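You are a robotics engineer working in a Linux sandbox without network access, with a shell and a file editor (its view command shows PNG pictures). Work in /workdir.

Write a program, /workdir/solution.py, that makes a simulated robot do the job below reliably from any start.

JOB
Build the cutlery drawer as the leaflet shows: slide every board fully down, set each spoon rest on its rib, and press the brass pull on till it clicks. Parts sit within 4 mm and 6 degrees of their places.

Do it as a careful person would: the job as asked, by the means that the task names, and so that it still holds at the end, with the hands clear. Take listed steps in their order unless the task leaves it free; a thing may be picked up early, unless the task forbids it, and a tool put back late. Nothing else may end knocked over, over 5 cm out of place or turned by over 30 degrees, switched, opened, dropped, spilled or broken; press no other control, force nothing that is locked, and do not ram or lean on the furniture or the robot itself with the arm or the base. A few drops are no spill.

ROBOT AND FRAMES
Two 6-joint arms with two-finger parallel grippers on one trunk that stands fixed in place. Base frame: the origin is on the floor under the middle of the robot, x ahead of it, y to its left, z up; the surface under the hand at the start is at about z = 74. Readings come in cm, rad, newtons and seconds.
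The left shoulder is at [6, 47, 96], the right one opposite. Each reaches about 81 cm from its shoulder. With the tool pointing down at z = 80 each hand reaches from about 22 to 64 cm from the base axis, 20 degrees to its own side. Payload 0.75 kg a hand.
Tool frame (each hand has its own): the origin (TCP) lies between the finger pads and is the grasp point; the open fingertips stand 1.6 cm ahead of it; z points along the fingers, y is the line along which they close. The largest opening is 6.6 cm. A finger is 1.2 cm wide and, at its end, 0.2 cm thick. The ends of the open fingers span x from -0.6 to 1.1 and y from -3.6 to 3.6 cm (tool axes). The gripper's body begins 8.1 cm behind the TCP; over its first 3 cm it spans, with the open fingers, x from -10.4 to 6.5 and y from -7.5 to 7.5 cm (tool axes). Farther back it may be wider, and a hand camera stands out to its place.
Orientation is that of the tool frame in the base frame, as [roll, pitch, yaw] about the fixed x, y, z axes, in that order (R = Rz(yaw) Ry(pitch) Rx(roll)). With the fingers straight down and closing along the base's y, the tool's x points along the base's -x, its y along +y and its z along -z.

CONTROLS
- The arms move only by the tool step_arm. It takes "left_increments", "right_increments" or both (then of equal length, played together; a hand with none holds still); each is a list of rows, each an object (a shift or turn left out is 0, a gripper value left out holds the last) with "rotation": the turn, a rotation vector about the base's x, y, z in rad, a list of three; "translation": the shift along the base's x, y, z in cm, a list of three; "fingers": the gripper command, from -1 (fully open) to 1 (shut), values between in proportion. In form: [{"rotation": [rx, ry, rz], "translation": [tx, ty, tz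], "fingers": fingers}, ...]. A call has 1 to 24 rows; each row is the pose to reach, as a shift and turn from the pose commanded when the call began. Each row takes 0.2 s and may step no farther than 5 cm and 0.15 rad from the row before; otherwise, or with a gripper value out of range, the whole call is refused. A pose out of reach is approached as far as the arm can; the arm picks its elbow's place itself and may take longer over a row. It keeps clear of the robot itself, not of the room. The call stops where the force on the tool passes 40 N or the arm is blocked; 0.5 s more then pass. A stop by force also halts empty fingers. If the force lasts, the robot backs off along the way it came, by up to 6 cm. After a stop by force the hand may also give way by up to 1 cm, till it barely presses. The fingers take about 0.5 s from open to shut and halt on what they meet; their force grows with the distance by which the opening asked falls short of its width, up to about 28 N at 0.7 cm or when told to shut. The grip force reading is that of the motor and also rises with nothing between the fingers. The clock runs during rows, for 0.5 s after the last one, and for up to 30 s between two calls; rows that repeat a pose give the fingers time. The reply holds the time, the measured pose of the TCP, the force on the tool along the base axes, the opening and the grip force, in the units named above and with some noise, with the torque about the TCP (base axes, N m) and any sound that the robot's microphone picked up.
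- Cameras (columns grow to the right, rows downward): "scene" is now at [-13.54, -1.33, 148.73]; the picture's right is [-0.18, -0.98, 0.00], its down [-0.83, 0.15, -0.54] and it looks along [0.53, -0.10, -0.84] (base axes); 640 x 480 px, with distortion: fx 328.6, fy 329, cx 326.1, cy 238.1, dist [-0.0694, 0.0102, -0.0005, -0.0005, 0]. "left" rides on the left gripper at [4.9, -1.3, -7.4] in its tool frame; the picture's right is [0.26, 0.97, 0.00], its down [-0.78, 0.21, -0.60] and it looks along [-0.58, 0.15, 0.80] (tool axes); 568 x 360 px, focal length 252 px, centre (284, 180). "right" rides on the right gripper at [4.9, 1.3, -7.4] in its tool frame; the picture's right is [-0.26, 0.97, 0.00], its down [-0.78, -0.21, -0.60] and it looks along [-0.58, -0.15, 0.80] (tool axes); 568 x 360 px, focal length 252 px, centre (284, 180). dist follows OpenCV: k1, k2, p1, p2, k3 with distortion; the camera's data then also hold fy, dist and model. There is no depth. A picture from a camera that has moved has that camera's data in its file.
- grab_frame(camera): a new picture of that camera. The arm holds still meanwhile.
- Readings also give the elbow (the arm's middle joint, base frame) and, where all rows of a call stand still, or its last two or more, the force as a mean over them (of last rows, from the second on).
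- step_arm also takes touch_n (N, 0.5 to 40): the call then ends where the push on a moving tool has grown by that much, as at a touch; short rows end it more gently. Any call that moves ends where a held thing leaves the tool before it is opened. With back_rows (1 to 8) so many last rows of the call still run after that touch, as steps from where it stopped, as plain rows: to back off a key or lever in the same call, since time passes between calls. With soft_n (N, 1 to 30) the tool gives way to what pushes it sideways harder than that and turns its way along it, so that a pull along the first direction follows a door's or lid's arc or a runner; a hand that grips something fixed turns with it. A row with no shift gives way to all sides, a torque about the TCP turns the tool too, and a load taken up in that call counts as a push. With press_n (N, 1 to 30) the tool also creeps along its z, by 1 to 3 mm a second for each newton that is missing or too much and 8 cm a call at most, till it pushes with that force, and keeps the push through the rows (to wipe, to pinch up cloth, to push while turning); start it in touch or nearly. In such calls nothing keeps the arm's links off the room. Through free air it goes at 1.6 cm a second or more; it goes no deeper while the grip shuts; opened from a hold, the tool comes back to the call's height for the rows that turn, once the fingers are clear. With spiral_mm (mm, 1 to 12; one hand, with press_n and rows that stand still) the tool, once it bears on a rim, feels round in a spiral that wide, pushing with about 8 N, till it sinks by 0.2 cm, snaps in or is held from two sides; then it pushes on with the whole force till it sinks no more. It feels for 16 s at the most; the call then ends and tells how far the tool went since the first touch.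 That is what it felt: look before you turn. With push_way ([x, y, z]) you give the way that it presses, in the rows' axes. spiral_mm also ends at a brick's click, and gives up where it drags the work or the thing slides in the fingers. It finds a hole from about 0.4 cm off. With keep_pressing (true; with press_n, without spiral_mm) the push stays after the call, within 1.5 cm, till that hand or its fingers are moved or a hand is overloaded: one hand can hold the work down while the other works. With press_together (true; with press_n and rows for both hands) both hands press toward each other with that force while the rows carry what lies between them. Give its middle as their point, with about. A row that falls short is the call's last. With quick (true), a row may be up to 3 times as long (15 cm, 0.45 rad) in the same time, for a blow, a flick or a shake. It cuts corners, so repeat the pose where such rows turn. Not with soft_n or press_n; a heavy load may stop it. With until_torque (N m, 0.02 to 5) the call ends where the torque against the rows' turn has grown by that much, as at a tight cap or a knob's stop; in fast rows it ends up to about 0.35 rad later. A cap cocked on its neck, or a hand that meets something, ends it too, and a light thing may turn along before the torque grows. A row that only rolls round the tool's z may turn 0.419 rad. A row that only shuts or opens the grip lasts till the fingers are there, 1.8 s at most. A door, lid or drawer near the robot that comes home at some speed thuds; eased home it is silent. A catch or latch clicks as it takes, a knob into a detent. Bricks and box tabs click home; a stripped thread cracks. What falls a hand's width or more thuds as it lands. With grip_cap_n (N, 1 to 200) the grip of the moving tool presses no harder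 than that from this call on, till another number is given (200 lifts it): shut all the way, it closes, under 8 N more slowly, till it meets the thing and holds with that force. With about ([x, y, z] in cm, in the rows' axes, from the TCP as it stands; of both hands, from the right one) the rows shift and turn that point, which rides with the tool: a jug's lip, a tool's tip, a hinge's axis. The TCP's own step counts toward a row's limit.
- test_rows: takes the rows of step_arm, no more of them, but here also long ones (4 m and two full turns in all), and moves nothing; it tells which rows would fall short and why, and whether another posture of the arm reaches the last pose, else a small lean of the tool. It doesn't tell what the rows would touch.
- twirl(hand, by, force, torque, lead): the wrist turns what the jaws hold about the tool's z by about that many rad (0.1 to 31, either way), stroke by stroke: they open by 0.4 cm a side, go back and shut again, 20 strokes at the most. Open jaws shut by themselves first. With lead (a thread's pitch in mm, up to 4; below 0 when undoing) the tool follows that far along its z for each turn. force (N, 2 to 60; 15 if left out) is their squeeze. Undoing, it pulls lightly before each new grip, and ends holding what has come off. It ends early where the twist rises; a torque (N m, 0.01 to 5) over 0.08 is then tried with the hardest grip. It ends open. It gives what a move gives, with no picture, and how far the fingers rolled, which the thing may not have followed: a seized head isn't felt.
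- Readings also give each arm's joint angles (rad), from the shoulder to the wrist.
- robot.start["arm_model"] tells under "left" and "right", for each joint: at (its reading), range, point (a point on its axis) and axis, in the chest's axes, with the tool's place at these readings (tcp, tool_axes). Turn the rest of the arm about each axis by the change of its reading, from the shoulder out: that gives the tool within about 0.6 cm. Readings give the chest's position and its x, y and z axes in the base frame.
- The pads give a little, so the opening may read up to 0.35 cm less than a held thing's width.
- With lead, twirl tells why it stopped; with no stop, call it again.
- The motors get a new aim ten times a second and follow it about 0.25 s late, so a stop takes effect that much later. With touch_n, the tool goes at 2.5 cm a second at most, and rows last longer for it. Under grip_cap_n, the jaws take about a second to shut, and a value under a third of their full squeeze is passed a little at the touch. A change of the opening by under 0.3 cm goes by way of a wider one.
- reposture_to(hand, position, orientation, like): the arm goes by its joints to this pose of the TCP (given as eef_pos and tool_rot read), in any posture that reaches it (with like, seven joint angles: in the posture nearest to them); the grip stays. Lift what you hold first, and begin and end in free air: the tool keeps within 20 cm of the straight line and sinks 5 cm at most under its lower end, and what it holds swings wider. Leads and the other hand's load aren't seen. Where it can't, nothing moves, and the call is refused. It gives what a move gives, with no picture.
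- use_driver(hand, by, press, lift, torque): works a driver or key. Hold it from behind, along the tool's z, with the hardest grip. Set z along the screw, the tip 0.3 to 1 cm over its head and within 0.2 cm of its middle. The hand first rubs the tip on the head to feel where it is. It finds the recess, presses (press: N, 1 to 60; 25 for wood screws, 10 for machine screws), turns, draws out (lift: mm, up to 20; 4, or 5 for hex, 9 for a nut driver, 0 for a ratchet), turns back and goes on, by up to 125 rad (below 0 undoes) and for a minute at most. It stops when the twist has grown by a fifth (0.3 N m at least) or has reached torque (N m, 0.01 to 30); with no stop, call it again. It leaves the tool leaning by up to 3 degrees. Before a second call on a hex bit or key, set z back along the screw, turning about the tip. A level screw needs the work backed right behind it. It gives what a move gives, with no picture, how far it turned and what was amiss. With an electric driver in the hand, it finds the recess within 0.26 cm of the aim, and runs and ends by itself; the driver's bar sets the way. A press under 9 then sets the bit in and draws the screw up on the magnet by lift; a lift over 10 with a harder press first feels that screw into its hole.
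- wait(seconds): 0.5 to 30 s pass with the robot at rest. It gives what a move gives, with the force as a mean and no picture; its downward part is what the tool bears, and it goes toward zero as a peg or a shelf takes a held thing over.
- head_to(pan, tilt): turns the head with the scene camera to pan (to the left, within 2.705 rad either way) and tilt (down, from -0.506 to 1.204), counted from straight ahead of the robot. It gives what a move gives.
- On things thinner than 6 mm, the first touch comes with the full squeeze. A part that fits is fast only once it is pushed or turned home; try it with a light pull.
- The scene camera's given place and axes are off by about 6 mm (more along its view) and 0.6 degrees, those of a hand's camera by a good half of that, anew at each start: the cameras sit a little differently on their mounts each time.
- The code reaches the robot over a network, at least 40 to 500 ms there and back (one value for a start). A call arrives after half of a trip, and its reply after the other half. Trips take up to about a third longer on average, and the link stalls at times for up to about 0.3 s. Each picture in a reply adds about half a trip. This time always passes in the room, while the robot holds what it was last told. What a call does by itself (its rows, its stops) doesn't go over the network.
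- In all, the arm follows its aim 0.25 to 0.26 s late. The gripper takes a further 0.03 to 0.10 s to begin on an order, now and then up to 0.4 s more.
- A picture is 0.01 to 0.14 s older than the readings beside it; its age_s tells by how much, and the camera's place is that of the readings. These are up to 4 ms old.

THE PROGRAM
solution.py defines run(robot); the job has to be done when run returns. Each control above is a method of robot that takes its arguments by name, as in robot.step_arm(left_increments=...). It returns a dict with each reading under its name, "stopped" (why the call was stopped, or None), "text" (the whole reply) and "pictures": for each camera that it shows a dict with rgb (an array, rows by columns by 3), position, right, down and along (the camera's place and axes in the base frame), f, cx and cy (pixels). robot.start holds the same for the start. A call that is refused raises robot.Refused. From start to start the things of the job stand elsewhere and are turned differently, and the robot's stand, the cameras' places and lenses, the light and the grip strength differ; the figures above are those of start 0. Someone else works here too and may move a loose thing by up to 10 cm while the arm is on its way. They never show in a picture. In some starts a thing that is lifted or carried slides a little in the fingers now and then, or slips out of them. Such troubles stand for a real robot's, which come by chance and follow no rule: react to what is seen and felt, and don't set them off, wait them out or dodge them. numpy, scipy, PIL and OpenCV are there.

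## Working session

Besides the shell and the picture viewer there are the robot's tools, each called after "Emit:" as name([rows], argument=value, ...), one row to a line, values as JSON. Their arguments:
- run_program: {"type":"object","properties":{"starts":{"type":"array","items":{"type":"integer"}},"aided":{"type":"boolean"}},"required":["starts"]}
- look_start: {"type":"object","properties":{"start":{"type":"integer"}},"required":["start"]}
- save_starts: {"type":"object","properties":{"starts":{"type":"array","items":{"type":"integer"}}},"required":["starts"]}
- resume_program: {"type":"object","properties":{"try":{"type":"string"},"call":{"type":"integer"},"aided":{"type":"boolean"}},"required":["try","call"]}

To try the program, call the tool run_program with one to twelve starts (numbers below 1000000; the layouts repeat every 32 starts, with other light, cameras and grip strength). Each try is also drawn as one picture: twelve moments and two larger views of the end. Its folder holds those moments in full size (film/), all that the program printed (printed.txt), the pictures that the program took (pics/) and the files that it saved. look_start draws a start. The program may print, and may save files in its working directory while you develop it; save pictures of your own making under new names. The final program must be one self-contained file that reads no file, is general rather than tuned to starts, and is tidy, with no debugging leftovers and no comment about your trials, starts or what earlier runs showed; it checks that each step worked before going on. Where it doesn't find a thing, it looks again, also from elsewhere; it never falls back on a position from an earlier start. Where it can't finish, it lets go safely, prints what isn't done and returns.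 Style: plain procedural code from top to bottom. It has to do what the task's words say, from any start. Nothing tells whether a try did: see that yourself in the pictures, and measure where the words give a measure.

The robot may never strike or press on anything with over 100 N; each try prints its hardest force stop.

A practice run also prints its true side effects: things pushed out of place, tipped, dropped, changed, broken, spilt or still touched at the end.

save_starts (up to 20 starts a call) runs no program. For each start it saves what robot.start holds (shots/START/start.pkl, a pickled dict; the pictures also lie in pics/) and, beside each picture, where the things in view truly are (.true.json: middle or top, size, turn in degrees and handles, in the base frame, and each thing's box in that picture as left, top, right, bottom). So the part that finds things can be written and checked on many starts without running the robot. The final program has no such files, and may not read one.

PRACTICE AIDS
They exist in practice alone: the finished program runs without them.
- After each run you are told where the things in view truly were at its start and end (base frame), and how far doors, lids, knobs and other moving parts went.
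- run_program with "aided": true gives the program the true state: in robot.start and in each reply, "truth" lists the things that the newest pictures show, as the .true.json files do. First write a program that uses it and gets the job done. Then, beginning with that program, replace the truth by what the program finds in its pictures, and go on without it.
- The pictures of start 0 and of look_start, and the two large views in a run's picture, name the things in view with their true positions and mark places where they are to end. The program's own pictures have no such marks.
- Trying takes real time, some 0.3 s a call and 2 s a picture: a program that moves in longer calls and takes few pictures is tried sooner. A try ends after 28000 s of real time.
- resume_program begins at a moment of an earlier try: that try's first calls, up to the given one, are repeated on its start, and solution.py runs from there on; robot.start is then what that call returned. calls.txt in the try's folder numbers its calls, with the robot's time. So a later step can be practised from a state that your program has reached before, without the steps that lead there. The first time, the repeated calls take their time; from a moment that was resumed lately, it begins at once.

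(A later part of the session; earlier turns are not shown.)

```bash
cd /workdir && cat src/a_geometry.py src/b_shapes.py src/c_estimate.py
```

```text
"""Builds the cutlery drawer with two soft arms.

One Kalman filter holds the errors of the arms and cameras and the pose of every part; it is fed by
fitting the parts' edges in the pictures. The shell is slid to where a hand reaches it well. One hand
brings a part over its place while the other watches, and the last millimetre is found by feel.
Lengths are in cm, angles in rad unless a name or a comment says degrees.
"""
import itertools
from types import SimpleNamespace

import cv2
import numpy as np
from scipy import ndimage, sparse
from scipy.sparse.csgraph import dijkstra
from scipy.spatial.distance import cdist

W = SimpleNamespace()          # all that is known about the robot and the things
HANDS = ('left', 'right')
OTHER = {'left': 'right', 'right': 'left'}
TABLE_Z = 74.0
UP, QUARTER = np.array([0.0, 0.0, 1.0]), np.pi / 2


# ------------------------------------------------------------------ rigid motions

def rot(vector):
    return cv2.Rodrigues(np.array(vector, float))[0]


def rotvec(R):
    skew = np.array([R[2, 1] - R[1, 2], R[0, 2] - R[2, 0], R[1, 0] - R[0, 1]]) / 2
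    sine, cosine = np.linalg.norm(skew), (np.trace(R) - 1) / 2
    if cosine < -0.99:
        return cv2.Rodrigues(np.array(R, float))[0].ravel()
    return skew * np.arctan2(sine, cosine) / max(sine, 1e-12)


def rot_x(a):
    return np.array([[1.0, 0, 0], [0, np.cos(a), -np.sin(a)], [0, np.sin(a), np.cos(a)]])


def rot_y(a):
    return np.array([[np.cos(a), 0, np.sin(a)], [0, 1.0, 0], [-np.sin(a), 0, np.cos(a)]])


def rot_z(a):
    return np.array([[np.cos(a), -np.sin(a), 0], [np.sin(a), np.cos(a), 0], [0, 0, 1.0]])


def pose(R=np.eye(3), p=(0, 0, 0)):
    T = np.eye(4)
    T[:3, :3], T[:3, 3] = R, p
    return T


def shift(x=0.0, y=0.0, z=0.0):
    return pose(p=(x, y, z))


def flat(x, y, yaw, z=TABLE_Z):
    return pose(rot_z(yaw), (x, y, z))


def inv(T):
    return pose(T[:3, :3].T, -T[:3, :3].T @ T[:3, 3])


def carry(T, points):
    return np.asarray(points, float) @ T[:3, :3].T + T[:3, 3]


def nudge(step):
    return pose(rot(step[3:]), step[:3])


def offset(A, B):
    """Shift and turn that lead from pose A to pose B, in the axes of A."""
    D = inv(A) @ B
    return np.r_[D[:3, 3], rotvec(D[:3, :3])]


def between(A, B, share):
    return A @ nudge(offset(A, B) * share)


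def yaw_of(T):
    return np.arctan2(T[1, 0], T[0, 0])


def wrap(angle):
    return (angle + np.pi) % (2 * np.pi) - np.pi


def adjoint(T):
    """Turns a small shift and turn in the axes of T into a twist about the base's origin."""
    R, A = T[:3, :3], np.zeros((6, 6))
    A[:3, :3] = A[3:, 3:] = R
    A[:3, 3:] = np.cross(T[:3, 3], R.T).T
    return A


def spread(cm, degrees):
    return np.r_[np.broadcast_to(cm, 3), np.radians(np.broadcast_to(degrees, 3))]


# ------------------------------------------------------------------ the arms

MIRROR = {'left': -1, 'right': 1}
UPPER_ARM, ELBOW_KINK, FOREARM, WRIST_TO_TCP = np.hypot(30, 6), np.arctan2(6, 30), 30.0, 20.0
LONGEST = 59.9                 # shoulder to wrist, short of a straight elbow
JOINT_LOW = np.array([-2.9, -1.7, 0.1, -2.95, 0.25, -2.95])
JOINT_HIGH = np.array([2.9, 1.17, 2.95, 2.95, 2.12, 2.95])
DEAD_BAND = np.array([5, 12, 9, 1.5, 1, 5]) / 1000                 # what friction holds back
SAG = np.array([0, -21, -10, 0, 0, 0]) / 1000                       # how far the commands lie off, for the weight
STIFFNESS = np.array([40, 150, 130, 25, 100, 15]) * 100            # N cm for a rad
PARKED = np.array([-0.1, -0.3, 1.7, 0, 1.5, 0])


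def shoulder(hand):
    return np.array([6.0, -47.0 * MIRROR[hand], 96.0])


def links(hand, q):
    """Tool pose, elbow, wrist, and the axis of each joint."""
    s = MIRROR[hand]
    turret = rot_z(s * q[0])
    elbow = shoulder(hand) + turret @ rot_y(q[1] + ELBOW_KINK)[:, 2] * UPPER_ARM
    forearm = turret @ rot_y(q[1] + q[2])
    wrist = elbow + forearm[:, 2] * FOREARM
    rolled = forearm @ rot_z(s * q[3])
    R = rolled @ rot_y(q[4]) @ rot_z(s * q[5])
    axes = np.array([s * UP, turret[:, 1], turret[:, 1], s * forearm[:, 2], rolled[:, 1], s * R[:, 2]])
    return pose(R, wrist + R[:, 2] * WRIST_TO_TCP), elbow, wrist, axes


def tool_at(hand, q):
    return links(hand, q)[0]


def joint_twists(hand, q, about=(0, 0, 0)):
    """Motion of the tool at the point given, for a small turn of each joint."""
    _, elbow, wrist, axes = links(hand, q)
    pivots = np.array([shoulder(hand)] * 2 + [elbow] + [wrist] * 3) - about
    return np.vstack([np.cross(pivots, axes).T, axes.T])


def joints_for(hand, T):
    """Joint angles for one or many tool poses, and about by how many cm each is within the arm's reach."""
    s = MIRROR[hand]
    wrist = T[..., :3, 3] - T[..., :3, 2] * WRIST_TO_TCP - shoulder(hand)
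    far, out = np.linalg.norm(wrist, axis=-1), np.hypot(wrist[..., 0], wrist[..., 1])
    waist = np.arctan2(wrist[..., 1], wrist[..., 0])
    bend = np.arccos(np.clip((far ** 2 - UPPER_ARM ** 2 - FOREARM ** 2) / (2 * UPPER_ARM * FOREARM), -1, 1))
    lean = np.arctan2(out, wrist[..., 2]) - np.arctan2(FOREARM * np.sin(bend), UPPER_ARM + FOREARM * np.cos(bend))
    cw, sw, cp, sp = [f(angle)[..., None] for angle in (waist, lean + bend) for f in (np.cos, np.sin)]
    outward, sideways = cw * T[..., 0, :3] + sw * T[..., 1, :3], cw * T[..., 1, :3] - sw * T[..., 0, :3]
    across, ahead = cp * outward - sp * T[..., 2, :3], sp * outward + cp * T[..., 2, :3]
    q = np.stack([s * waist, lean - ELBOW_KINK, bend + ELBOW_KINK, s * np.arctan2(sideways[..., 2], across[..., 2]),
                  np.arccos(np.clip(ahead[..., 2], -1, 1)), s * np.arctan2(ahead[..., 1], -ahead[..., 0])], -1)
    spare = 20 * np.minimum(q - JOINT_LOW, JOINT_HIGH - q).min(-1)
    return q, np.minimum(np.minimum(LONGEST - far, out - 12), spare)


def joints_near(hand, T, q):
    """Joint angles close to q that bring the tool to T, or as near as they can."""
    weight = np.array([1, 1, 1, 20, 20, 20.0])
    for _ in range(4):
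        now = tool_at(hand, q)
        J = joint_twists(hand, q, now[:3, 3]) * weight[:, None]
        miss = np.r_[T[:3, 3] - now[:3, 3], rotvec(T[:3, :3] @ now[:3, :3].T)] * weight
        q = q + np.linalg.solve(J.T @ J + 0.5 * np.eye(6), J.T @ miss)
        q[2] = max(q[2], ELBOW_KINK + 0.12)
    return q


# ------------------------------------------------------------------ shapes
# Each part has its origin under its middle, x along its length and z up.

WOOD, RIB, STEEL, GREEN, WALNUT, BRASS, PAPER, ROBOT, TABLE = range(9)
ALBEDO = np.array([1.0, 0.55, 0.6, 0.5, 0.3, 0.8, 1.4, 0.12, 0.68])


def block(lower, upper):
    """Planes round the convex block between two quadrangles."""
    lower, upper = np.array(lower, float), np.array(upper, float)
    middle = (lower + upper).mean(0) / 2
    faces = [lower, upper] + [np.array([lower[k - 1], lower[k], upper[k], upper[k - 1]]) for k in range(4)]
    planes = []
    for face in faces:
        normal = np.cross(face[2] - face[0], face[3] - face[1])
        normal *= np.sign(normal @ (face.mean(0) - middle)) / np.linalg.norm(normal)
        planes.append(np.r_[normal, normal @ face.mean(0)])
    return planes


def rectangle(x0, x1, y0, y1, z):
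    return [(x0, y0, z), (x1, y0, z), (x1, y1, z), (x0, y1, z)]


def cuboid(x0, x1, y0, y1, z0, z1):
    return block(rectangle(x0, x1, y0, y1, z0), rectangle(x0, x1, y0, y1, z1))


def both(boxes, axis):
    """The boxes and their mirror images."""
    mirrored = [(*b[:2 * axis], -b[2 * axis + 1], -b[2 * axis], *b[2 * axis + 2:]) for b in boxes]
    return list(boxes) + mirrored


def corner_edges(full, grid):
    """All outer and inner edges of the filled cells of a grid."""
    edges, full = [], np.pad(full, 1).astype(int)
    for a in range(3):
        b, c = (a + 1) % 3, (a + 2) % 3
        f = full.transpose(a, b, c)
        code = f[:, :-1, :-1] + 2 * f[:, 1:, :-1] + 4 * f[:, :-1, 1:] + 8 * f[:, 1:, 1:]
        code[~np.isin(code, (1, 2, 4, 8, 7, 11, 13, 14))] = 0
        for j, k in np.argwhere(code.any(0)):
            turns = np.flatnonzero(np.diff(code[:, j, k]))
            for first, last in zip(turns, turns[1:]):
                if code[first + 1, j, k]:
                    edge = np.zeros((2, 3))
                    edge[:, a], edge[:, b], edge[:, c] = grid[a][[first, last]], grid[b][j], grid[c][k]
                    edges.append(edge)
    return edges


def make_shape(pieces, materials, edges, boxes, grooves=()):
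    boxes = np.array([b[:6] for b in boxes], float).reshape(-1, 3, 2)
    low, high = boxes[:, :, 0].min(0), boxes[:, :, 1].max(0)
    outline = []
    for box in boxes:
        ticks = [np.linspace(a, b, int((b - a) / 1.1) + 2) for a, b in box]
        points = np.stack(np.meshgrid(*ticks), -1).reshape(-1, 3)
        outline.append(points[((points == box[:, 0]) | (points == box[:, 1])).sum(1) >= 2])
    return SimpleNamespace(pieces=np.array(pieces, np.float32), materials=np.array(materials), boxes=boxes,
                           edges=np.array(edges, float).reshape(-1, 2, 3), low=low, high=high,
                           grooves=np.array(grooves, float).reshape(-1, 3, 2), outline=np.vstack(outline),
                           middle=(low + high) / 2, radius=np.linalg.norm(high - low) / 2)


def solid(boxes, grooves=(), notches=()):
    """Shape made of boxes (x0, x1, y0, y1, z0, z1, material), with shadowy grooves and open notches cut out."""
    every = list(boxes) + list(grooves) + list(notches)
    grid = [np.unique(np.round([b[2 * a + k] for b in every for k in (0, 1)], 4)) for a in range(3)]
    centres = [(g[1:] + g[:-1]) / 2 for g in grid]
    cells = np.full([len(c) for c in centres], -1)
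    for b in every:
        inside = [(centres[a] > b[2 * a]) & (centres[a] < b[2 * a + 1]) for a in range(3)]
        cells[np.ix_(*inside)] = b[6] if len(b) > 6 else -1
    edges, pieces, materials = corner_edges(cells >= 0, grid), [], []
    while (cells >= 0).any():
        low = np.argwhere(cells >= 0)[0]
        high, material = low + 1, cells[tuple(low)]
        for a in (2, 1, 0):
            while high[a] < cells.shape[a]:
                layer = [slice(*ends) for ends in zip(low, high)]
                layer[a] = high[a]
                if (cells[tuple(layer)] != material).any():
                    break
                high[a] += 1
        cells[tuple(slice(*ends) for ends in zip(low, high))] = -1
        pieces.append(cuboid(*[grid[a][end[a]] for a in range(3) for end in (low, high)]))
        materials.append(material)
    return make_shape(pieces, materials, edges, boxes, grooves)


def spoon_rest():
    top = [(-2.3, 2.55), (-1.76, 2.6), (-1.2, 2.24), (-0.45, 1.97)]
    top += [(-x, z) for x, z in top[::-1]]
    pieces = [cuboid(*b) for b in both([(-2.3, 2.3, 0.35, 1.2, 0, 0.65)], 1)]
    edges = [[(x, -1.2, z), (x, 1.2, z)] for x, z in top if abs(x) > 1.5]
    for (xa, za), (xb, zb) in zip(top, top[1:]):
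        roof = [(xa, -1.2, za), (xb, -1.2, zb), (xb, 1.2, zb), (xa, 1.2, za)]
        pieces.append(block(rectangle(xa, xb, -1.2, 1.2, 0.65), roof))
        edges += [roof[:2], roof[2:]]
    for s in (-1, 1):
        edges.append([(-2.3, 1.2 * s, 0), (2.3, 1.2 * s, 0)])
        for x in (-2.3, 2.3):
            face = [(x, 1.2 * s, 2.55), (x, 1.2 * s, 0), (x, 0.35 * s, 0), (x, 0.35 * s, 0.65)]
            edges += list(zip(face, face[1:]))
    return make_shape(pieces, [WALNUT] * len(pieces), edges, [(-2.3, 2.3, -1.2, 1.2, 0, 2.6)])


def gripper(hand, opening):
    """The hand as it hides things from a camera, with the finger edges that its own camera sees."""
    pieces, edges = [], []
    for s in (-1, 1):
        tip, root = [rectangle(x0, x1, s * (opening / 2 + inner), s * (opening / 2 + outer), z)
                     for x0, x1, inner, outer, z in FINGER]
        pieces.append(block(root, tip))
        pieces.append(cuboid(-2.7, 3.0, s * (opening / 2 + 0.6), s * (opening / 2 + 2.6), -8.2, -4.2))
        tip, root = np.array(tip), np.array(root)
        edges += [[tip[k], tip[k] + 0.55 * (root[k] - tip[k])] for k in (0, 2)] + [tip[:2]]
    pieces += [cuboid(-2.6, 2.8, -7.5, 7.5, -10.9, -8.1), cuboid(-3.2, 3.2, -3.2, 3.2, -23, -10.9),
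               cuboid(-11, -3, -2.4, 2.4, -15, -10.3)]
    y = 1.5 * MIRROR[hand]
    pieces.append(cuboid(4.7, 7.0, y - 1.1, y + 1.1, -9.2, -6.8))
    return make_shape(pieces, [ROBOT] * len(pieces), edges, [(-11, 7, -7.5, 7.5, -23, 1.6)])


FINGER = ((-0.31, 0.69, 0.0, 0.18, 1.62), (-2.74, 2.13, 0.67, 3.19, -5.4))       # tip and root: x, x, inner y, outer y, z
FLOOR_Z = 0.9
END_X, CROSS_X, LONG_X, RIB_X = (-15.95, 15.15), (3.825, 9.33), -0.4, -9.4
LONG_Y, RIB_Y = (-5.45, 0.0, 5.45), (-8.175, -2.725, 2.725, 8.175)
SHAPES = {
    'shell': solid([(-17.4, 16.63, -10.59, 10.59, 0, FLOOR_Z, WOOD)]
                   + both([(-17.4, 16.63, 10.59, 11.81, 0, 7.01, WOOD), (16.63, 17.15, 11.0, 11.4, 2.4, 5.27, STEEL),
                           (17.15, 17.42, 10.52, 11.91, 2.4, 5.27, STEEL)], 1)
                   + [(RIB_X - 0.28, RIB_X + 0.28, y - 1.6, y + 1.6, FLOOR_Z, 1.5, RIB) for y in RIB_Y],
                   both([(x - w, x + w, 10.59, 11.1, FLOOR_Z, 7.01)
                         for x, w in zip(END_X + CROSS_X, (0.485, 0.485, 0.325, 0.325))], 1)),
    'end board': solid([(-11, 11, -0.458, 0.458, 0, 6.14, WOOD)],
                       [(x - 0.333, x + 0.333, -0.458, -0.06, 0, 6.14) for x in LONG_Y]),
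    'long divider': solid([(-15.45, 15.45, -0.31, 0.31, 0, 4.84, WOOD)],
                          [(x - LONG_X - 0.32, x - LONG_X + 0.32, -0.31, 0.31, 2.47, 4.84) for x in CROSS_X]),
    'cross divider': solid([(-11, 11, -0.312, 0.312, 0, 4.8, WOOD)],
                           [(x - 0.32, x + 0.32, -0.312, 0.312, 0, 2.43) for x in LONG_Y]),
    'spoon rest': spoon_rest(),
    'front': solid([(-13.4, 13.4, -0.76, 0.76, 0, 8.36, GREEN)]
                   + both([(9.43, 13.0, 0.76, 0.8, 2.15, 5.08, STEEL), (10.23, 12.17, 0.76, 1.34, 1.86, 5.08, STEEL)], 0),
                   both([(10.9, 11.5, 0.8, 1.34, 1.86, 5.0)], 0), [(-2.55, 2.55, -0.76, 0.76, 8.07, 8.36)]),
    'pull': solid([(-2.5, 2.5, -2.98, 0.98, 1.42, 1.6, BRASS), (-2.5, 2.5, -2.98, -2.78, 0.84, 1.42, BRASS)]
                  + both([(-2.5, 2.5, 0.78, 0.98, 0, 1.42, BRASS)], 1)),
    'left rack': solid([(-7.7, 7.7, -9.55, 10.45, 0, 0.6, WALNUT)] + both([(6.3, 7.7, -9.55, 10.45, 0.6, 2, WALNUT)], 0)),
    'right rack': solid([(-6.7, 6.7, -6.75, 6.05, 0, 0.6, WALNUT)] + both([(5.3, 6.7, -6.75, 6.05, 0.6, 2, WALNUT)], 0)
                        + [(-20.1, -13.7, 0.1, 4.4, 0, 0.4, WALNUT), (-19.9, -13.9, 1.55, 2.85, 0.4, 2.3, WALNUT)]),
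    'leaflet': solid([(-21, 21, -0.2, 0.2, 0, 29.7, PAPER)]),
}
RACK_SLOTS = {'left rack': [('end board', 8.0), ('end board', 4.0), ('long divider', 0.0), ('long divider', -3.8),
                            ('long divider', -7.6)],
              'right rack': [('cross divider', 4.2), ('cross divider', 0.4)]}
LEAFLET_LEAN = pose(rot_x(np.radians(-26.5)))


# ------------------------------------------------------------------ the estimate
# A frame has a pose T in its parent (None: the base) and six entries in the filter for that pose's error.

def add_frame(parent, T, sigma, kind=None):
    size = len(W.cov)
    W.cov = np.pad(W.cov, (0, 6))
    W.cov[size:, size:] = np.diag(np.square(sigma))
    frame = SimpleNamespace(at=slice(size, size + 6), parent=parent, T=T, arm=None, kind=kind, shape=SHAPES.get(kind))
    W.frames.append(frame)
    return frame


def place(frame):
    if frame is None:
        return np.eye(4)
    if frame.arm:
        return tool_at(frame.arm, true_joints(frame.arm))
    return place(frame.parent) @ frame.T


def place_in(frame, reference):
    return inv(place(reference)) @ place(frame)


def true_joints(hand):
    return W.q[hand] + W.arm[hand].T


def twist(frame):
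    """How the frame moves with each entry of the filter."""
    if frame is None:
        return np.zeros((6, len(W.cov)))
    motion = twist(frame.parent)
    motion[:, frame.at] += joint_twists(frame.arm, true_joints(frame.arm)) if frame.arm else adjoint(place(frame))
    return motion


def twist_in(frame, reference):
    return np.linalg.solve(adjoint(place(frame)), twist(frame) - twist(reference))


def correct(step):
    for frame in W.frames:
        frame.T = frame.T + step[frame.at] if frame.arm else frame.T @ nudge(step[frame.at])


def snapshot():
    return W.cov.copy(), [(frame, frame.parent, frame.T) for frame in W.frames]


def restore(state):
    W.cov, W.frames = state[0].copy(), [frame for frame, _, _ in state[1]]
    for frame, parent, T in state[1]:
        frame.parent, frame.T = parent, T


def loosen(frame, sigma, about=np.eye(4), upright=False):
    """Allows that the frame has moved by sigma: about a place in it, or (upright) along the base's axes."""
    motion = adjoint(pose(place(frame)[:3, :3].T) if upright else about)
    W.cov[frame.at, frame.at] += motion @ np.diag(np.square(sigma)) @ motion.T


def fade(frame, home, kept, sigma):
    """Keeps only a part of what is known of how the frame strays from its home, which it does by sigma."""
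    frame.T = home @ nudge(offset(home, frame.T) * kept)
    W.cov[frame.at] *= kept
    W.cov[:, frame.at] *= kept
    loosen(frame, sigma * np.sqrt(1.002 - kept ** 2))


def put(frame, parent, T, sigma, upright=False):
    """Forgets what was known of the frame's pose."""
    frame.parent, frame.T = parent, T
    W.cov[frame.at], W.cov[:, frame.at] = 0, 0
    loosen(frame, np.asarray(sigma) + 1e-5, upright=upright)


def attach(frame, parent):
    change = np.eye(len(W.cov))
    change[frame.at] = twist_in(frame, parent)
    W.cov = change @ W.cov @ change.T
    frame.T, frame.parent = place_in(frame, parent), parent
    loosen(frame, np.full(6, 1e-4))


def constrain(frame, reference, T, sigma, upright=False):
    """Takes in that the frame lies at T in the reference, within sigma along its own or (upright) the base's axes."""
    axes = np.kron(np.eye(2), place(frame)[:3, :3] if upright else np.eye(3))
    J = axes @ twist_in(frame, reference)
    gain = np.linalg.solve(J @ W.cov @ J.T + np.diag(np.square(sigma)), J @ W.cov).T
    W.cov = W.cov - gain @ J @ W.cov
    correct(gain @ axes @ offset(place_in(frame, reference), T))


def read(reply):
    """Takes in the readings of a reply. What the joints' offsets don't explain of a hand's pose fades as it moves."""
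    W.reply = reply
    W.clicks += any(sound in str(reply.get('heard')) for sound in ('snap', 'click'))
    for hand in HANDS:
        roll, pitch, yaw = reply[hand + '_tool_rot']
        T = pose(rot_z(yaw) @ rot_y(pitch) @ rot_x(roll), reply[hand + '_eef_pos'])
        q = joints_near(hand, T, np.delete(reply[hand + '_joint angles'], 2))
        moved = np.linalg.norm(q - W.q.get(hand, q))
        fade(W.hand[hand], np.eye(4), np.exp(-moved / 0.5 - min(moved, 0.02)), SLACK)
        W.q[hand], W.opening[hand] = q, max(reply[hand + '_gripper_width'], 0.0)


def camera_pose(picture):
    left, _, right = np.linalg.svd(np.array([picture['right'], picture['down'], picture['along']], float).T)
    return pose(left @ right, picture['position'])


def begin(robot):
    start = robot.start
    vars(W).clear()
    vars(W).update(robot=robot, cov=np.zeros((0, 0)), frames=[], things=[], missing=[], q={}, opening={}, arm={}, hand={},
                   camera={}, lens={}, held={}, width={}, clicks=0, setbacks=0, aim={}, friction={}, friction_cov={},
                   failed={hand: [] for hand in HANDS}, mismatches=dict.fromkeys(start['pictures'], 0),
                   random=np.random.default_rng(0))
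    for hand in HANDS:
        W.arm[hand] = add_frame(None, np.zeros(6), JOINT_OFFSETS)
        W.arm[hand].arm = hand
        W.hand[hand] = add_frame(W.arm[hand], np.eye(4), SLACK)
        W.held[hand], W.friction[hand] = None, np.stack([np.zeros(6), DEAD_BAND], 1)
        W.friction_cov[hand] = np.array([np.diag([0.01, 0.35 * band]) ** 2 for band in DEAD_BAND])
    read(start)
    for hand in HANDS:
        W.aim[hand] = tool_at(hand, W.q[hand])
        mount = inv(W.aim[hand]) @ camera_pose(start['pictures'][hand])
        W.camera[hand] = add_frame(W.hand[hand], mount, spread(0.25, 0.3))
    W.camera['scene'] = add_frame(None, camera_pose(start['pictures']['scene']), SCENE_MOUNT)
    for name, picture in start['pictures'].items():
        K = np.array([[picture['f'], 0, picture['cx'] - 0.5], [0, picture.get('fy', picture['f']), picture['cy'] - 0.5],
                      [0, 0, 1.0]])
        W.lens[name] = SimpleNamespace(K=K, size=picture['rgb'].shape[1::-1], dist=picture.get('dist'), tone=None)


JOINT_OFFSETS = np.array([24, 22, 28, 50, 45, 45]) / 1000
SLACK, SCENE_MOUNT = spread(0.14, 0.4), spread((0.6, 0.6, 1.0), 0.6)
```

```bash
cd /workdir && cat src/f_motion.py src/y_run.py
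```

```text
# ------------------------------------------------------------------ room to move
# Hands, arms and loads are sets of spheres (x, y, z, radius); the things are boxes.

def hand_spheres(hand, opening):
    spheres = [(5.9, 1.5 * MIRROR[hand], -8, 1.7)] + [(x, 0, -12.6, 3.0) for x in (-4, -6.3, -8.6)]
    spheres += [(x, y, -9.5, 1.8) for x in (-1.1, 1.3) for y in np.linspace(-6, 6, 6)]
    spheres += [(0, 0, z, 3.7) for z in (-13, -17, -21)]
    for back in (0.15, 0.5, 0.95, 1.5, 2.2, 3.0, 4.0, 5.2, 6.6, 8.2):
        radius = 0.1 + 0.17 * back
        for x in np.linspace(radius - 0.35 - 0.33 * min(back, 7), 0.8 + 0.21 * back - radius, 3):
            spheres += [(x, s * (opening / 2 + 0.09 * back + radius), 1.62 - back, radius) for s in (-1, 1)]
    return np.array(spheres)


def moved(T, spheres):
    """The spheres at one or many poses."""
    points = spheres[:, :3] @ np.swapaxes(T[..., :3, :3], -1, -2) + T[..., None, :3, 3]
    return np.concatenate([points, np.broadcast_to(spheres[:, 3:], points.shape[:-1] + (1,))], -1)


def arm_spheres(hand, joints):
    """Spheres of the arm, the hand and what it holds, for a list of postures."""
    riding, load = hand_spheres(hand, W.opening[hand]), W.held[hand]
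    if load:
        riding = np.vstack([riding, np.pad(carry(load.T, load.shape.outline), ((0, 0), (0, 1)))])
    tool, elbow, wrist = [np.array(x) for x in zip(*[links(hand, q)[:3] for q in joints])]
    limbs = [a + (elbow - a) * share for a in (wrist, shoulder(hand)) for share in np.linspace(0.15, 1, 6)]
    return np.concatenate([moved(tool, riding), np.pad(np.stack(limbs, 1), ((0, 0), (0, 0), (0, 1)), constant_values=4.5)], 1)


def box_distance(points, low, high):
    beyond = np.maximum(low - points, points - high)
    return np.sqrt((np.maximum(beyond, 0) ** 2).sum(-1)) + np.minimum(beyond.max(-1), 0)


def obstacles(but=()):
    standing = [thing for thing in W.things if thing not in but and thing not in W.held.values()]
    return [(thing.shape, place(thing)) for thing in standing] + [(PLATE, np.eye(4)), (MAST, np.eye(4))]


def room(spheres, things, floor=TABLE_Z):
    """For each set of spheres, its least distance from the table and from the things."""
    points, radius = spheres[..., :3], spheres[..., 3]
    gap = points[..., 2] - floor
    for shape, T in things:
        local = (points - T[:3, 3]) @ T[:3, :3]
        distance = box_distance(local, shape.low, shape.high)
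        near = distance - radius < 3
        distance[near] = box_distance(local[near][:, None], shape.boxes[:, :, 0], shape.boxes[:, :, 1]).min(1)
        gap = np.minimum(gap, distance)
    return (gap - radius).min(-1)


def apart(spheres, others):
    """For each set of spheres, its least distance from the others; an arm's place is less sure than a thing's."""
    others = others[(others[:, 3] > 1) | (np.arange(len(others)) % 3 == 0)]
    return np.array([(cdist(s[:, :3], others[:, :3]) - s[:, 3:] - others[:, 3]).min() for s in spheres]) - 1.5


def arm_room(hand, joints):
    spheres, other = arm_spheres(hand, joints), OTHER[hand]
    return np.minimum(room(spheres, obstacles()), apart(spheres, arm_spheres(other, [true_joints(other)])[0]))


# ------------------------------------------------------------------ moving

def finger_command(opening):
    return float(np.clip(1 - opening / 3.3, -1, 1))


def step(hand, rows, **options):
    read(W.robot.step_arm(**{hand + '_increments': rows}, **options))
    return not W.reply['stopped'] and 'out of reach' not in W.reply['text']


def send(hand, aims, opening=None, **options):
    """Commands the tool through these poses, a row or more for each. Tells whether it ran to the end."""
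    poses = [W.aim[hand]]
    for T in aims:
        start, way = poses[-1], offset(poses[-1], T)
        count = int(max(np.linalg.norm(way[:3]) / 4.5, np.linalg.norm(way[3:]) / 0.135)) + 1
        poses += [between(start, T, (k + 1) / count) for k in range(count)]
    poses = poses[1:]
    while poses:
        start, rows = W.aim[hand], []
        for T in poses[:24]:
            turn = rotvec(T[:3, :3] @ start[:3, :3].T)
            if np.linalg.norm(turn) > 1.5:
                break
            rows.append({'translation': (T[:3, 3] - start[:3, 3]).tolist(), 'rotation': turn.tolist()})
            if opening is not None:
                rows[-1]['fingers'] = finger_command(opening)
        if not step(hand, rows, **options):
            W.aim[hand] = tool_at(hand, W.q[hand] + W.friction[hand][:, 0])
            return False
        W.aim[hand], poses = poses[len(rows) - 1], poses[len(rows):]
    return True


def learn_friction(hand, behind, direction, distance):
    """Takes in by how much the joints that have just moved are behind their commands."""
    drift = np.stack([np.full(6, 0.015), DEAD_BAND / 4], 1) ** 2 * (distance + 0.005)
    cov, H = W.friction_cov[hand] + drift[:, None] * np.eye(2), np.stack([np.abs(direction), direction], 1)
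    reach = (cov @ H[:, :, None])[..., 0]
    gain = reach / ((reach * H).sum(1) + 0.0015 ** 2)[:, None]
    W.friction[hand] += gain * np.clip(behind - (W.friction[hand] * H).sum(1), -0.03, 0.03)[:, None]
    W.friction[hand][:, 1] = W.friction[hand][:, 1].clip(DEAD_BAND / 3, DEAD_BAND * 2)
    W.friction_cov[hand] = cov - gain[:, :, None] * reach[:, None]


def drive(hand, path, opening=None, free=True):
    """Leads the joints along the path, with commands that allow for their sag and friction; in free air it learns these.

    Small steps of the command are followed only roughly, so it ends with a twitch of the last joint. After that
    the big joints are relieved, or they would creep on."""
    (sag, band), start, path = W.friction[hand].T, W.q[hand], np.array(path) - W.arm[hand].T
    path = np.vstack([path, path[-1], path[-1] + [0, 0, 0, 0, 0, 0.03], path[-1]])
    lead, commands = np.zeros(6), []
    for before, goal in zip(np.vstack([start, path]), path):
        lead = np.clip(lead + 6 * (goal - before), -band, band)
        commands.append(goal + sag + lead)
    if not send(hand, [tool_at(hand, q) for q in commands + [commands[-1] - lead * [1, 1, 1, 0, 0, 0]]], opening):
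        return False
    gone = W.q[hand] - start
    direction = np.where(np.abs(lead) > 0.95 * band, np.sign(lead), np.sign(gone) * (np.abs(gone) > 0.003))
    learn_friction(hand, commands[-1] - W.q[hand], direction * free, np.linalg.norm(gone))
    return True


def paced(hand, corners, pace):
    """Postures, one a row, along straight joint moves between the corners, easing in and out."""
    dense = np.vstack([np.linspace(a, b, 12, endpoint=False) for a, b in zip(corners, corners[1:])] + [corners[-1]])
    tools = [tool_at(hand, q) for q in dense]
    steps = np.array([offset(a, b) for a, b in zip(tools, tools[1:])])
    length = np.r_[0, np.cumsum(np.max([np.linalg.norm(steps[:, :3], axis=1) / 4, np.linalg.norm(steps[:, 3:], axis=1) / 0.125,
                                        np.abs(np.diff(dense, axis=0)).max(1) / 0.14], 0) + 1e-9)]
    count = int(length[-1] / pace) + 3
    speed = np.minimum(np.minimum(np.arange(count) + 1, count - np.arange(count)), 3.0)
    return np.array([np.interp(np.cumsum(speed) / speed.sum() * length[-1], length, joint) for joint in dense.T]).T


def raised(q, angle):
    return np.clip(q + angle * np.array([0, -1, 0, 0, np.cos(q[3]), 0]), JOINT_LOW, JOINT_HIGH)


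def above(hand, T, height):
    """A posture with the hand about this high over T."""
    straight = max([z for z in np.linspace(0, height, 8) if joints_for(hand, shift(z=z) @ T)[1] > 0], default=0)
    return raised(joints_for(hand, shift(z=straight) @ T)[0], (height - straight) / 50)


def in_the_clear(hand, postures, ends):
    """Which postures keep their distance; near the ends of a way they need not keep more than these do."""
    needed = np.min([np.abs(postures - q).max(1) * 6 + gap - 0.3 for q, gap in ends], 0)
    return arm_room(hand, postures) > np.minimum(needed, 2.5)


def route(hand, goal):
    """Corners of a joint path to the goal that keeps clear of everything, or None."""
    start = true_joints(hand)
    ends = list(zip((start, goal), arm_room(hand, [start, goal])))
    if ends[1][1] < 0:
        return None
    stops = [raised(q, angle) for q in (start, goal) for angle in (0.1, 0.25, 0.45)] + [PARKED]
    stops += [above(hand, tool_at(hand, q), height) for q in (start, goal) for height in (4, 9)]
    for q in (start, goal, (start + goal) / 2):
        stops += [raised(q + W.random.normal(size=6) * [0.25, 0.15, 0.3, 0.2, 0.3, 0.5], 0.2) for _ in range(14)]
    stops = np.array(stops)
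    stops = np.vstack([start, goal, stops[in_the_clear(hand, stops, ends)]])
    length, tested = cdist(stops, stops, w=[2, 3, 2, 1, 1, 0.5]) + 0.1, set()
    for _ in range(120):
        before, path = dijkstra(length, indices=0, return_predecessors=True)[1], [1]
        while before[path[0]] >= 0:
            path.insert(0, before[path[0]])
        for leg in sorted(set(zip(path, path[1:])) - tested):
            if not in_the_clear(hand, paced(hand, stops[list(leg)], 0.5), ends).all():
                length[leg] = length[leg[::-1]] = 0
                break
            tested.add(leg)
        else:
            return stops[path] if len(path) > 1 else None
    return None


def travel(hand, goal, opening=None):
    """Takes the arm to a posture, sending the other one away if it is in the way."""
    if np.abs(goal - true_joints(hand)).max() < 0.03:
        return True
    corners, other = route(hand, goal), OTHER[hand]
    if corners is None and not W.held[other] and route(other, PARKED) is not None:
        park(other)
        corners = route(hand, goal)
    return corners is not None and drive(hand, paced(hand, corners, 0.75 if W.held[hand] else 1.0), opening)


def park(hand):
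    """Takes the arm out of the way. There the robot is told the pose outright, so that its command is known exactly."""
    if np.abs(PARKED - true_joints(hand)).max() > 0.1 and travel(hand, PARKED):
        T = tool_at(hand, PARKED)
        angles = np.array([np.arctan2(T[2, 1], T[2, 2]), -np.arcsin(T[2, 0]), yaw_of(T)])
        read(W.robot.reposture_to(hand=hand, position=T[:3, 3].tolist(), orientation=angles.tolist(),
                                  like=np.insert(PARKED, 2, 0).tolist()))
        W.aim[hand], W.friction[hand][:, 0] = T, SAG


def joints_to(hand, frame, T, q=None):
    """The posture, near the present one, that brings the hand or what it holds to T."""
    return joints_near(hand, T @ inv(place_in(frame, W.arm[hand])), true_joints(hand) if q is None else q)


def line(hand, frame, T, stride):
    """Postures that take the hand or what it holds straight to T, by about stride a row."""
    start, path = place(frame), [true_joints(hand)]
    way = offset(start, T)
    count = int(max(np.linalg.norm(way[:3]), 20 * np.linalg.norm(way[3:])) / stride) + 1
    for k in range(count):
        path.append(joints_to(hand, frame, between(start, T, (k + 1) / count), path[-1]))
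    return path[1:]


def glide(hand, frame, T, stride=1.0, opening=None, free=True):
    return drive(hand, line(hand, frame, T, stride), opening, free)


def settle(hand, frame, T, tolerance, tries=4):
    """Brings the hand or what it holds to T within the tolerance. Where it can, it uses the wrist, which sticks least."""
    for _ in range(tries):
        now, q = place(frame), true_joints(hand)
        miss = offset(now, T) / tolerance
        if np.abs(miss).max() < 1:
            return True
        J = np.kron(np.eye(2), now[:3, :3].T) @ joint_twists(hand, q, now[:3, 3]) / tolerance[:, None]
        turn = np.linalg.lstsq(J[:, 3:], miss, rcond=None)[0]
        if np.abs(miss - J[:, 3:] @ turn).max() < 0.85:
            drive(hand, [q + np.r_[0, 0, 0, turn]])
        else:
            drive(hand, line(hand, frame, T, 0.5))
    return np.abs(offset(place(frame), T) / tolerance).max() < 1


def set_fingers(hand, opening):
    step(hand, [{'fingers': finger_command(opening)}] * 2)




# ------------------------------------------------------------------ the job

def take_stock():
    """Looks over the table with the hands out of the way, and searches for what isn't where it was taken to be."""
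    for hand in HANDS:
        park(hand)
    look('scene')
    for hand in HANDS:
        if W.mismatches[hand] > 3 and W.shell in W.things and shell_is_seen():
            calibrate_arm(hand)
    due = ['shell'] + [kind for kind, _, _ in open_jobs()[:1]]
    for thing in movables():
        thing.sure &= thing.seat is not None or thing.share is None or thing.share > 0.3
        thing.sure &= thing.kind != 'pull' or 'pull' not in due or thing.lead >= CERTAIN
    lost = [thing for thing in W.missing if thing.kind in due or thing.kind in SEATS and thing.guess is not None]
    for thing in [thing for thing in movables() if not thing.sure] + lost:
        find_again(thing)


def empty(hand):
    """After a failure: what the hand still holds is set down, and what it has lost will be searched for."""
    part = W.held[hand]
    for righting in (True, False):
        aside = part and W.held[hand] and holds(hand) and place_aside(part, [(hand, inv(part.T), SQUARE, 4)], righting)
        if aside:
            set_down(aside)
    if W.held[hand] and holds(hand):
        points, others = np.pad(carry(place(part), part.shape.outline), ((0, 0), (0, 1))), obstacles()
        drop = next(z for z in np.arange(0, 99, 0.2) if room(moved(shift(z=-z), points), others) < 0.1)
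        glide(hand, part, shift(z=-drop) @ place(part), 0.5, free=False)
    if W.held[hand]:
        attach(part, None)
        part.sure, part.fallen = False, True
        lose(part)
        let_go(hand, 6.6)
        lift(hand, 5)


def fit_part(way):
    if hand_over(way) if way.handed else pick(way):
        for _ in range(3):
            if bring(way) and put_in(way):
                leave(way)
                return make_sure(way)
            if not holds(way.hand) or not W.shell.sure and not find_again(W.shell):
                break
            if np.linalg.norm(offset(inv(way.part.T), way.grip) / spread(0.8, 8)) > 1 and not regrip(way):
                break
    for hand in HANDS:
        empty(hand)
    return False


def set_aside(way):
    way.part.moves += 1
    if way.part.kind == 'front' and abs(way.grip[0, 1]) > 0.5:
        done = roll_up(way) and set_down(way, [-0.1])
    else:
        done = pick(way) and set_down(way)
    empty(way.hand)
    return done


def clear_the_way(score):
    """Sets a part aside that keeps the shell from a much better place than one of this score. Tells whether there was one."""
    loose = [thing for thing in movables() if thing.kind not in BOARDS and thing not in in_shell() and thing.moves < 2]
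    path, freer = better_shell_path(loose)
    if path is None or freer < score + 4:
        return False
    swept = [(W.shell.shape, T) for T in path[1:]]
    gaps = [room(np.pad(carry(place(thing), thing.shape.outline), ((0, 0), (0, 1))), swept, 0) for thing in loose]
    ways = (way_aside(loose[k]) for k in np.argsort(gaps) if gaps[k] < 1.5)
    way = next(filter(None, ways), None)
    if way:
        W.setbacks += not set_aside(way)
    return way is not None


def prospect(way, due):
    """How well the work could go on with a thing set aside in this way; it is something if a due part gets free."""
    start = snapshot()
    put(way.part, None, way.target, np.zeros(6))
    score = better_shell_path()[1]
    if not np.isfinite(score):
        score = 5 * any(way_aside(part) for part in due if part is not way.part)
    restore(start)
    return score


def make_room():
    """Sets aside what helps the most: the part that is due if it lies badly, or something in the way."""
    parts = open_jobs()[0][2]
    if parts[0].kind == 'pull' and 0.8 < place(parts[0])[2, 2] < 0.97 and W.setbacks % 4 < 2:
        poke(parts[0], (0, 0.3, 1.6), 0.4, 2)
        return inspect(parts[0]) and place(parts[0])[2, 2] > 0.97
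    loose = [thing for thing in movables() if thing.seat is None and thing is not W.shell and (thing in parts or thing.moves < 2)
             and (thing.kind in ('spoon rest', 'pull', 'front') or thing.parent is not None and thing.parent is W.shell)]
    ways = [way for way in map(way_aside, loose) if way]
    for way in ways:
        away = min(np.linalg.norm(place_in(way.part, part)[:3, 3]) for part in parts)
        way.value = prospect(way, parts) - 2 * way.part.moves - 3 * (way.part.kind == 'front') - 0.03 * away
    way = max(ways, key=lambda way: way.value, default=None)
    return way is not None and set_aside(way)


def build():
    """Goes through the leaflet. Before each part it slides the shell or clears the way where that is needed."""
    slides = 0
    for _ in range(70):
        take_stock()
        if not open_jobs() or W.setbacks > 7:
            return
        if W.shell not in W.things or not open_jobs()[0][2]:
            W.setbacks += 4
            continue
        way = best_way()
        value = way.value if way else 0
        if way and way.part.kind == 'front':
            value = min(value, max([later.values.max() for later in ways_to_seat(open_jobs()[1])], default=0))
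        path, score = better_shell_path() if value < 5.8 and slides < (3 if value < 4.5 else 1) else (None, -np.inf)
        if path is not None and len(path) > 2:
            slides += 1
            W.setbacks += not slide_shell(path)
        elif value < 4.5 and slides < 3 and clear_the_way(score):
            slides = 0
        elif way is None:
            slides = 0
            W.setbacks += 2 - make_room()
        elif fit_part(way):
            slides, W.setbacks = 0, 0
        else:
            W.setbacks += 1


def run(robot):
    begin(robot)
    try:
        if survey():
            build()
    except (robot.Refused, ValueError, IndexError) as fault:
        print('Cannot go on:', fault)
    for hand in HANDS:
        empty(hand)
        park(hand)
    undone = [f'{len(seats)} x {kind}' for kind, seats, _ in open_jobs()]
    print('Not done: ' + ', '.join(undone) if undone else 'The drawer is built.')
```

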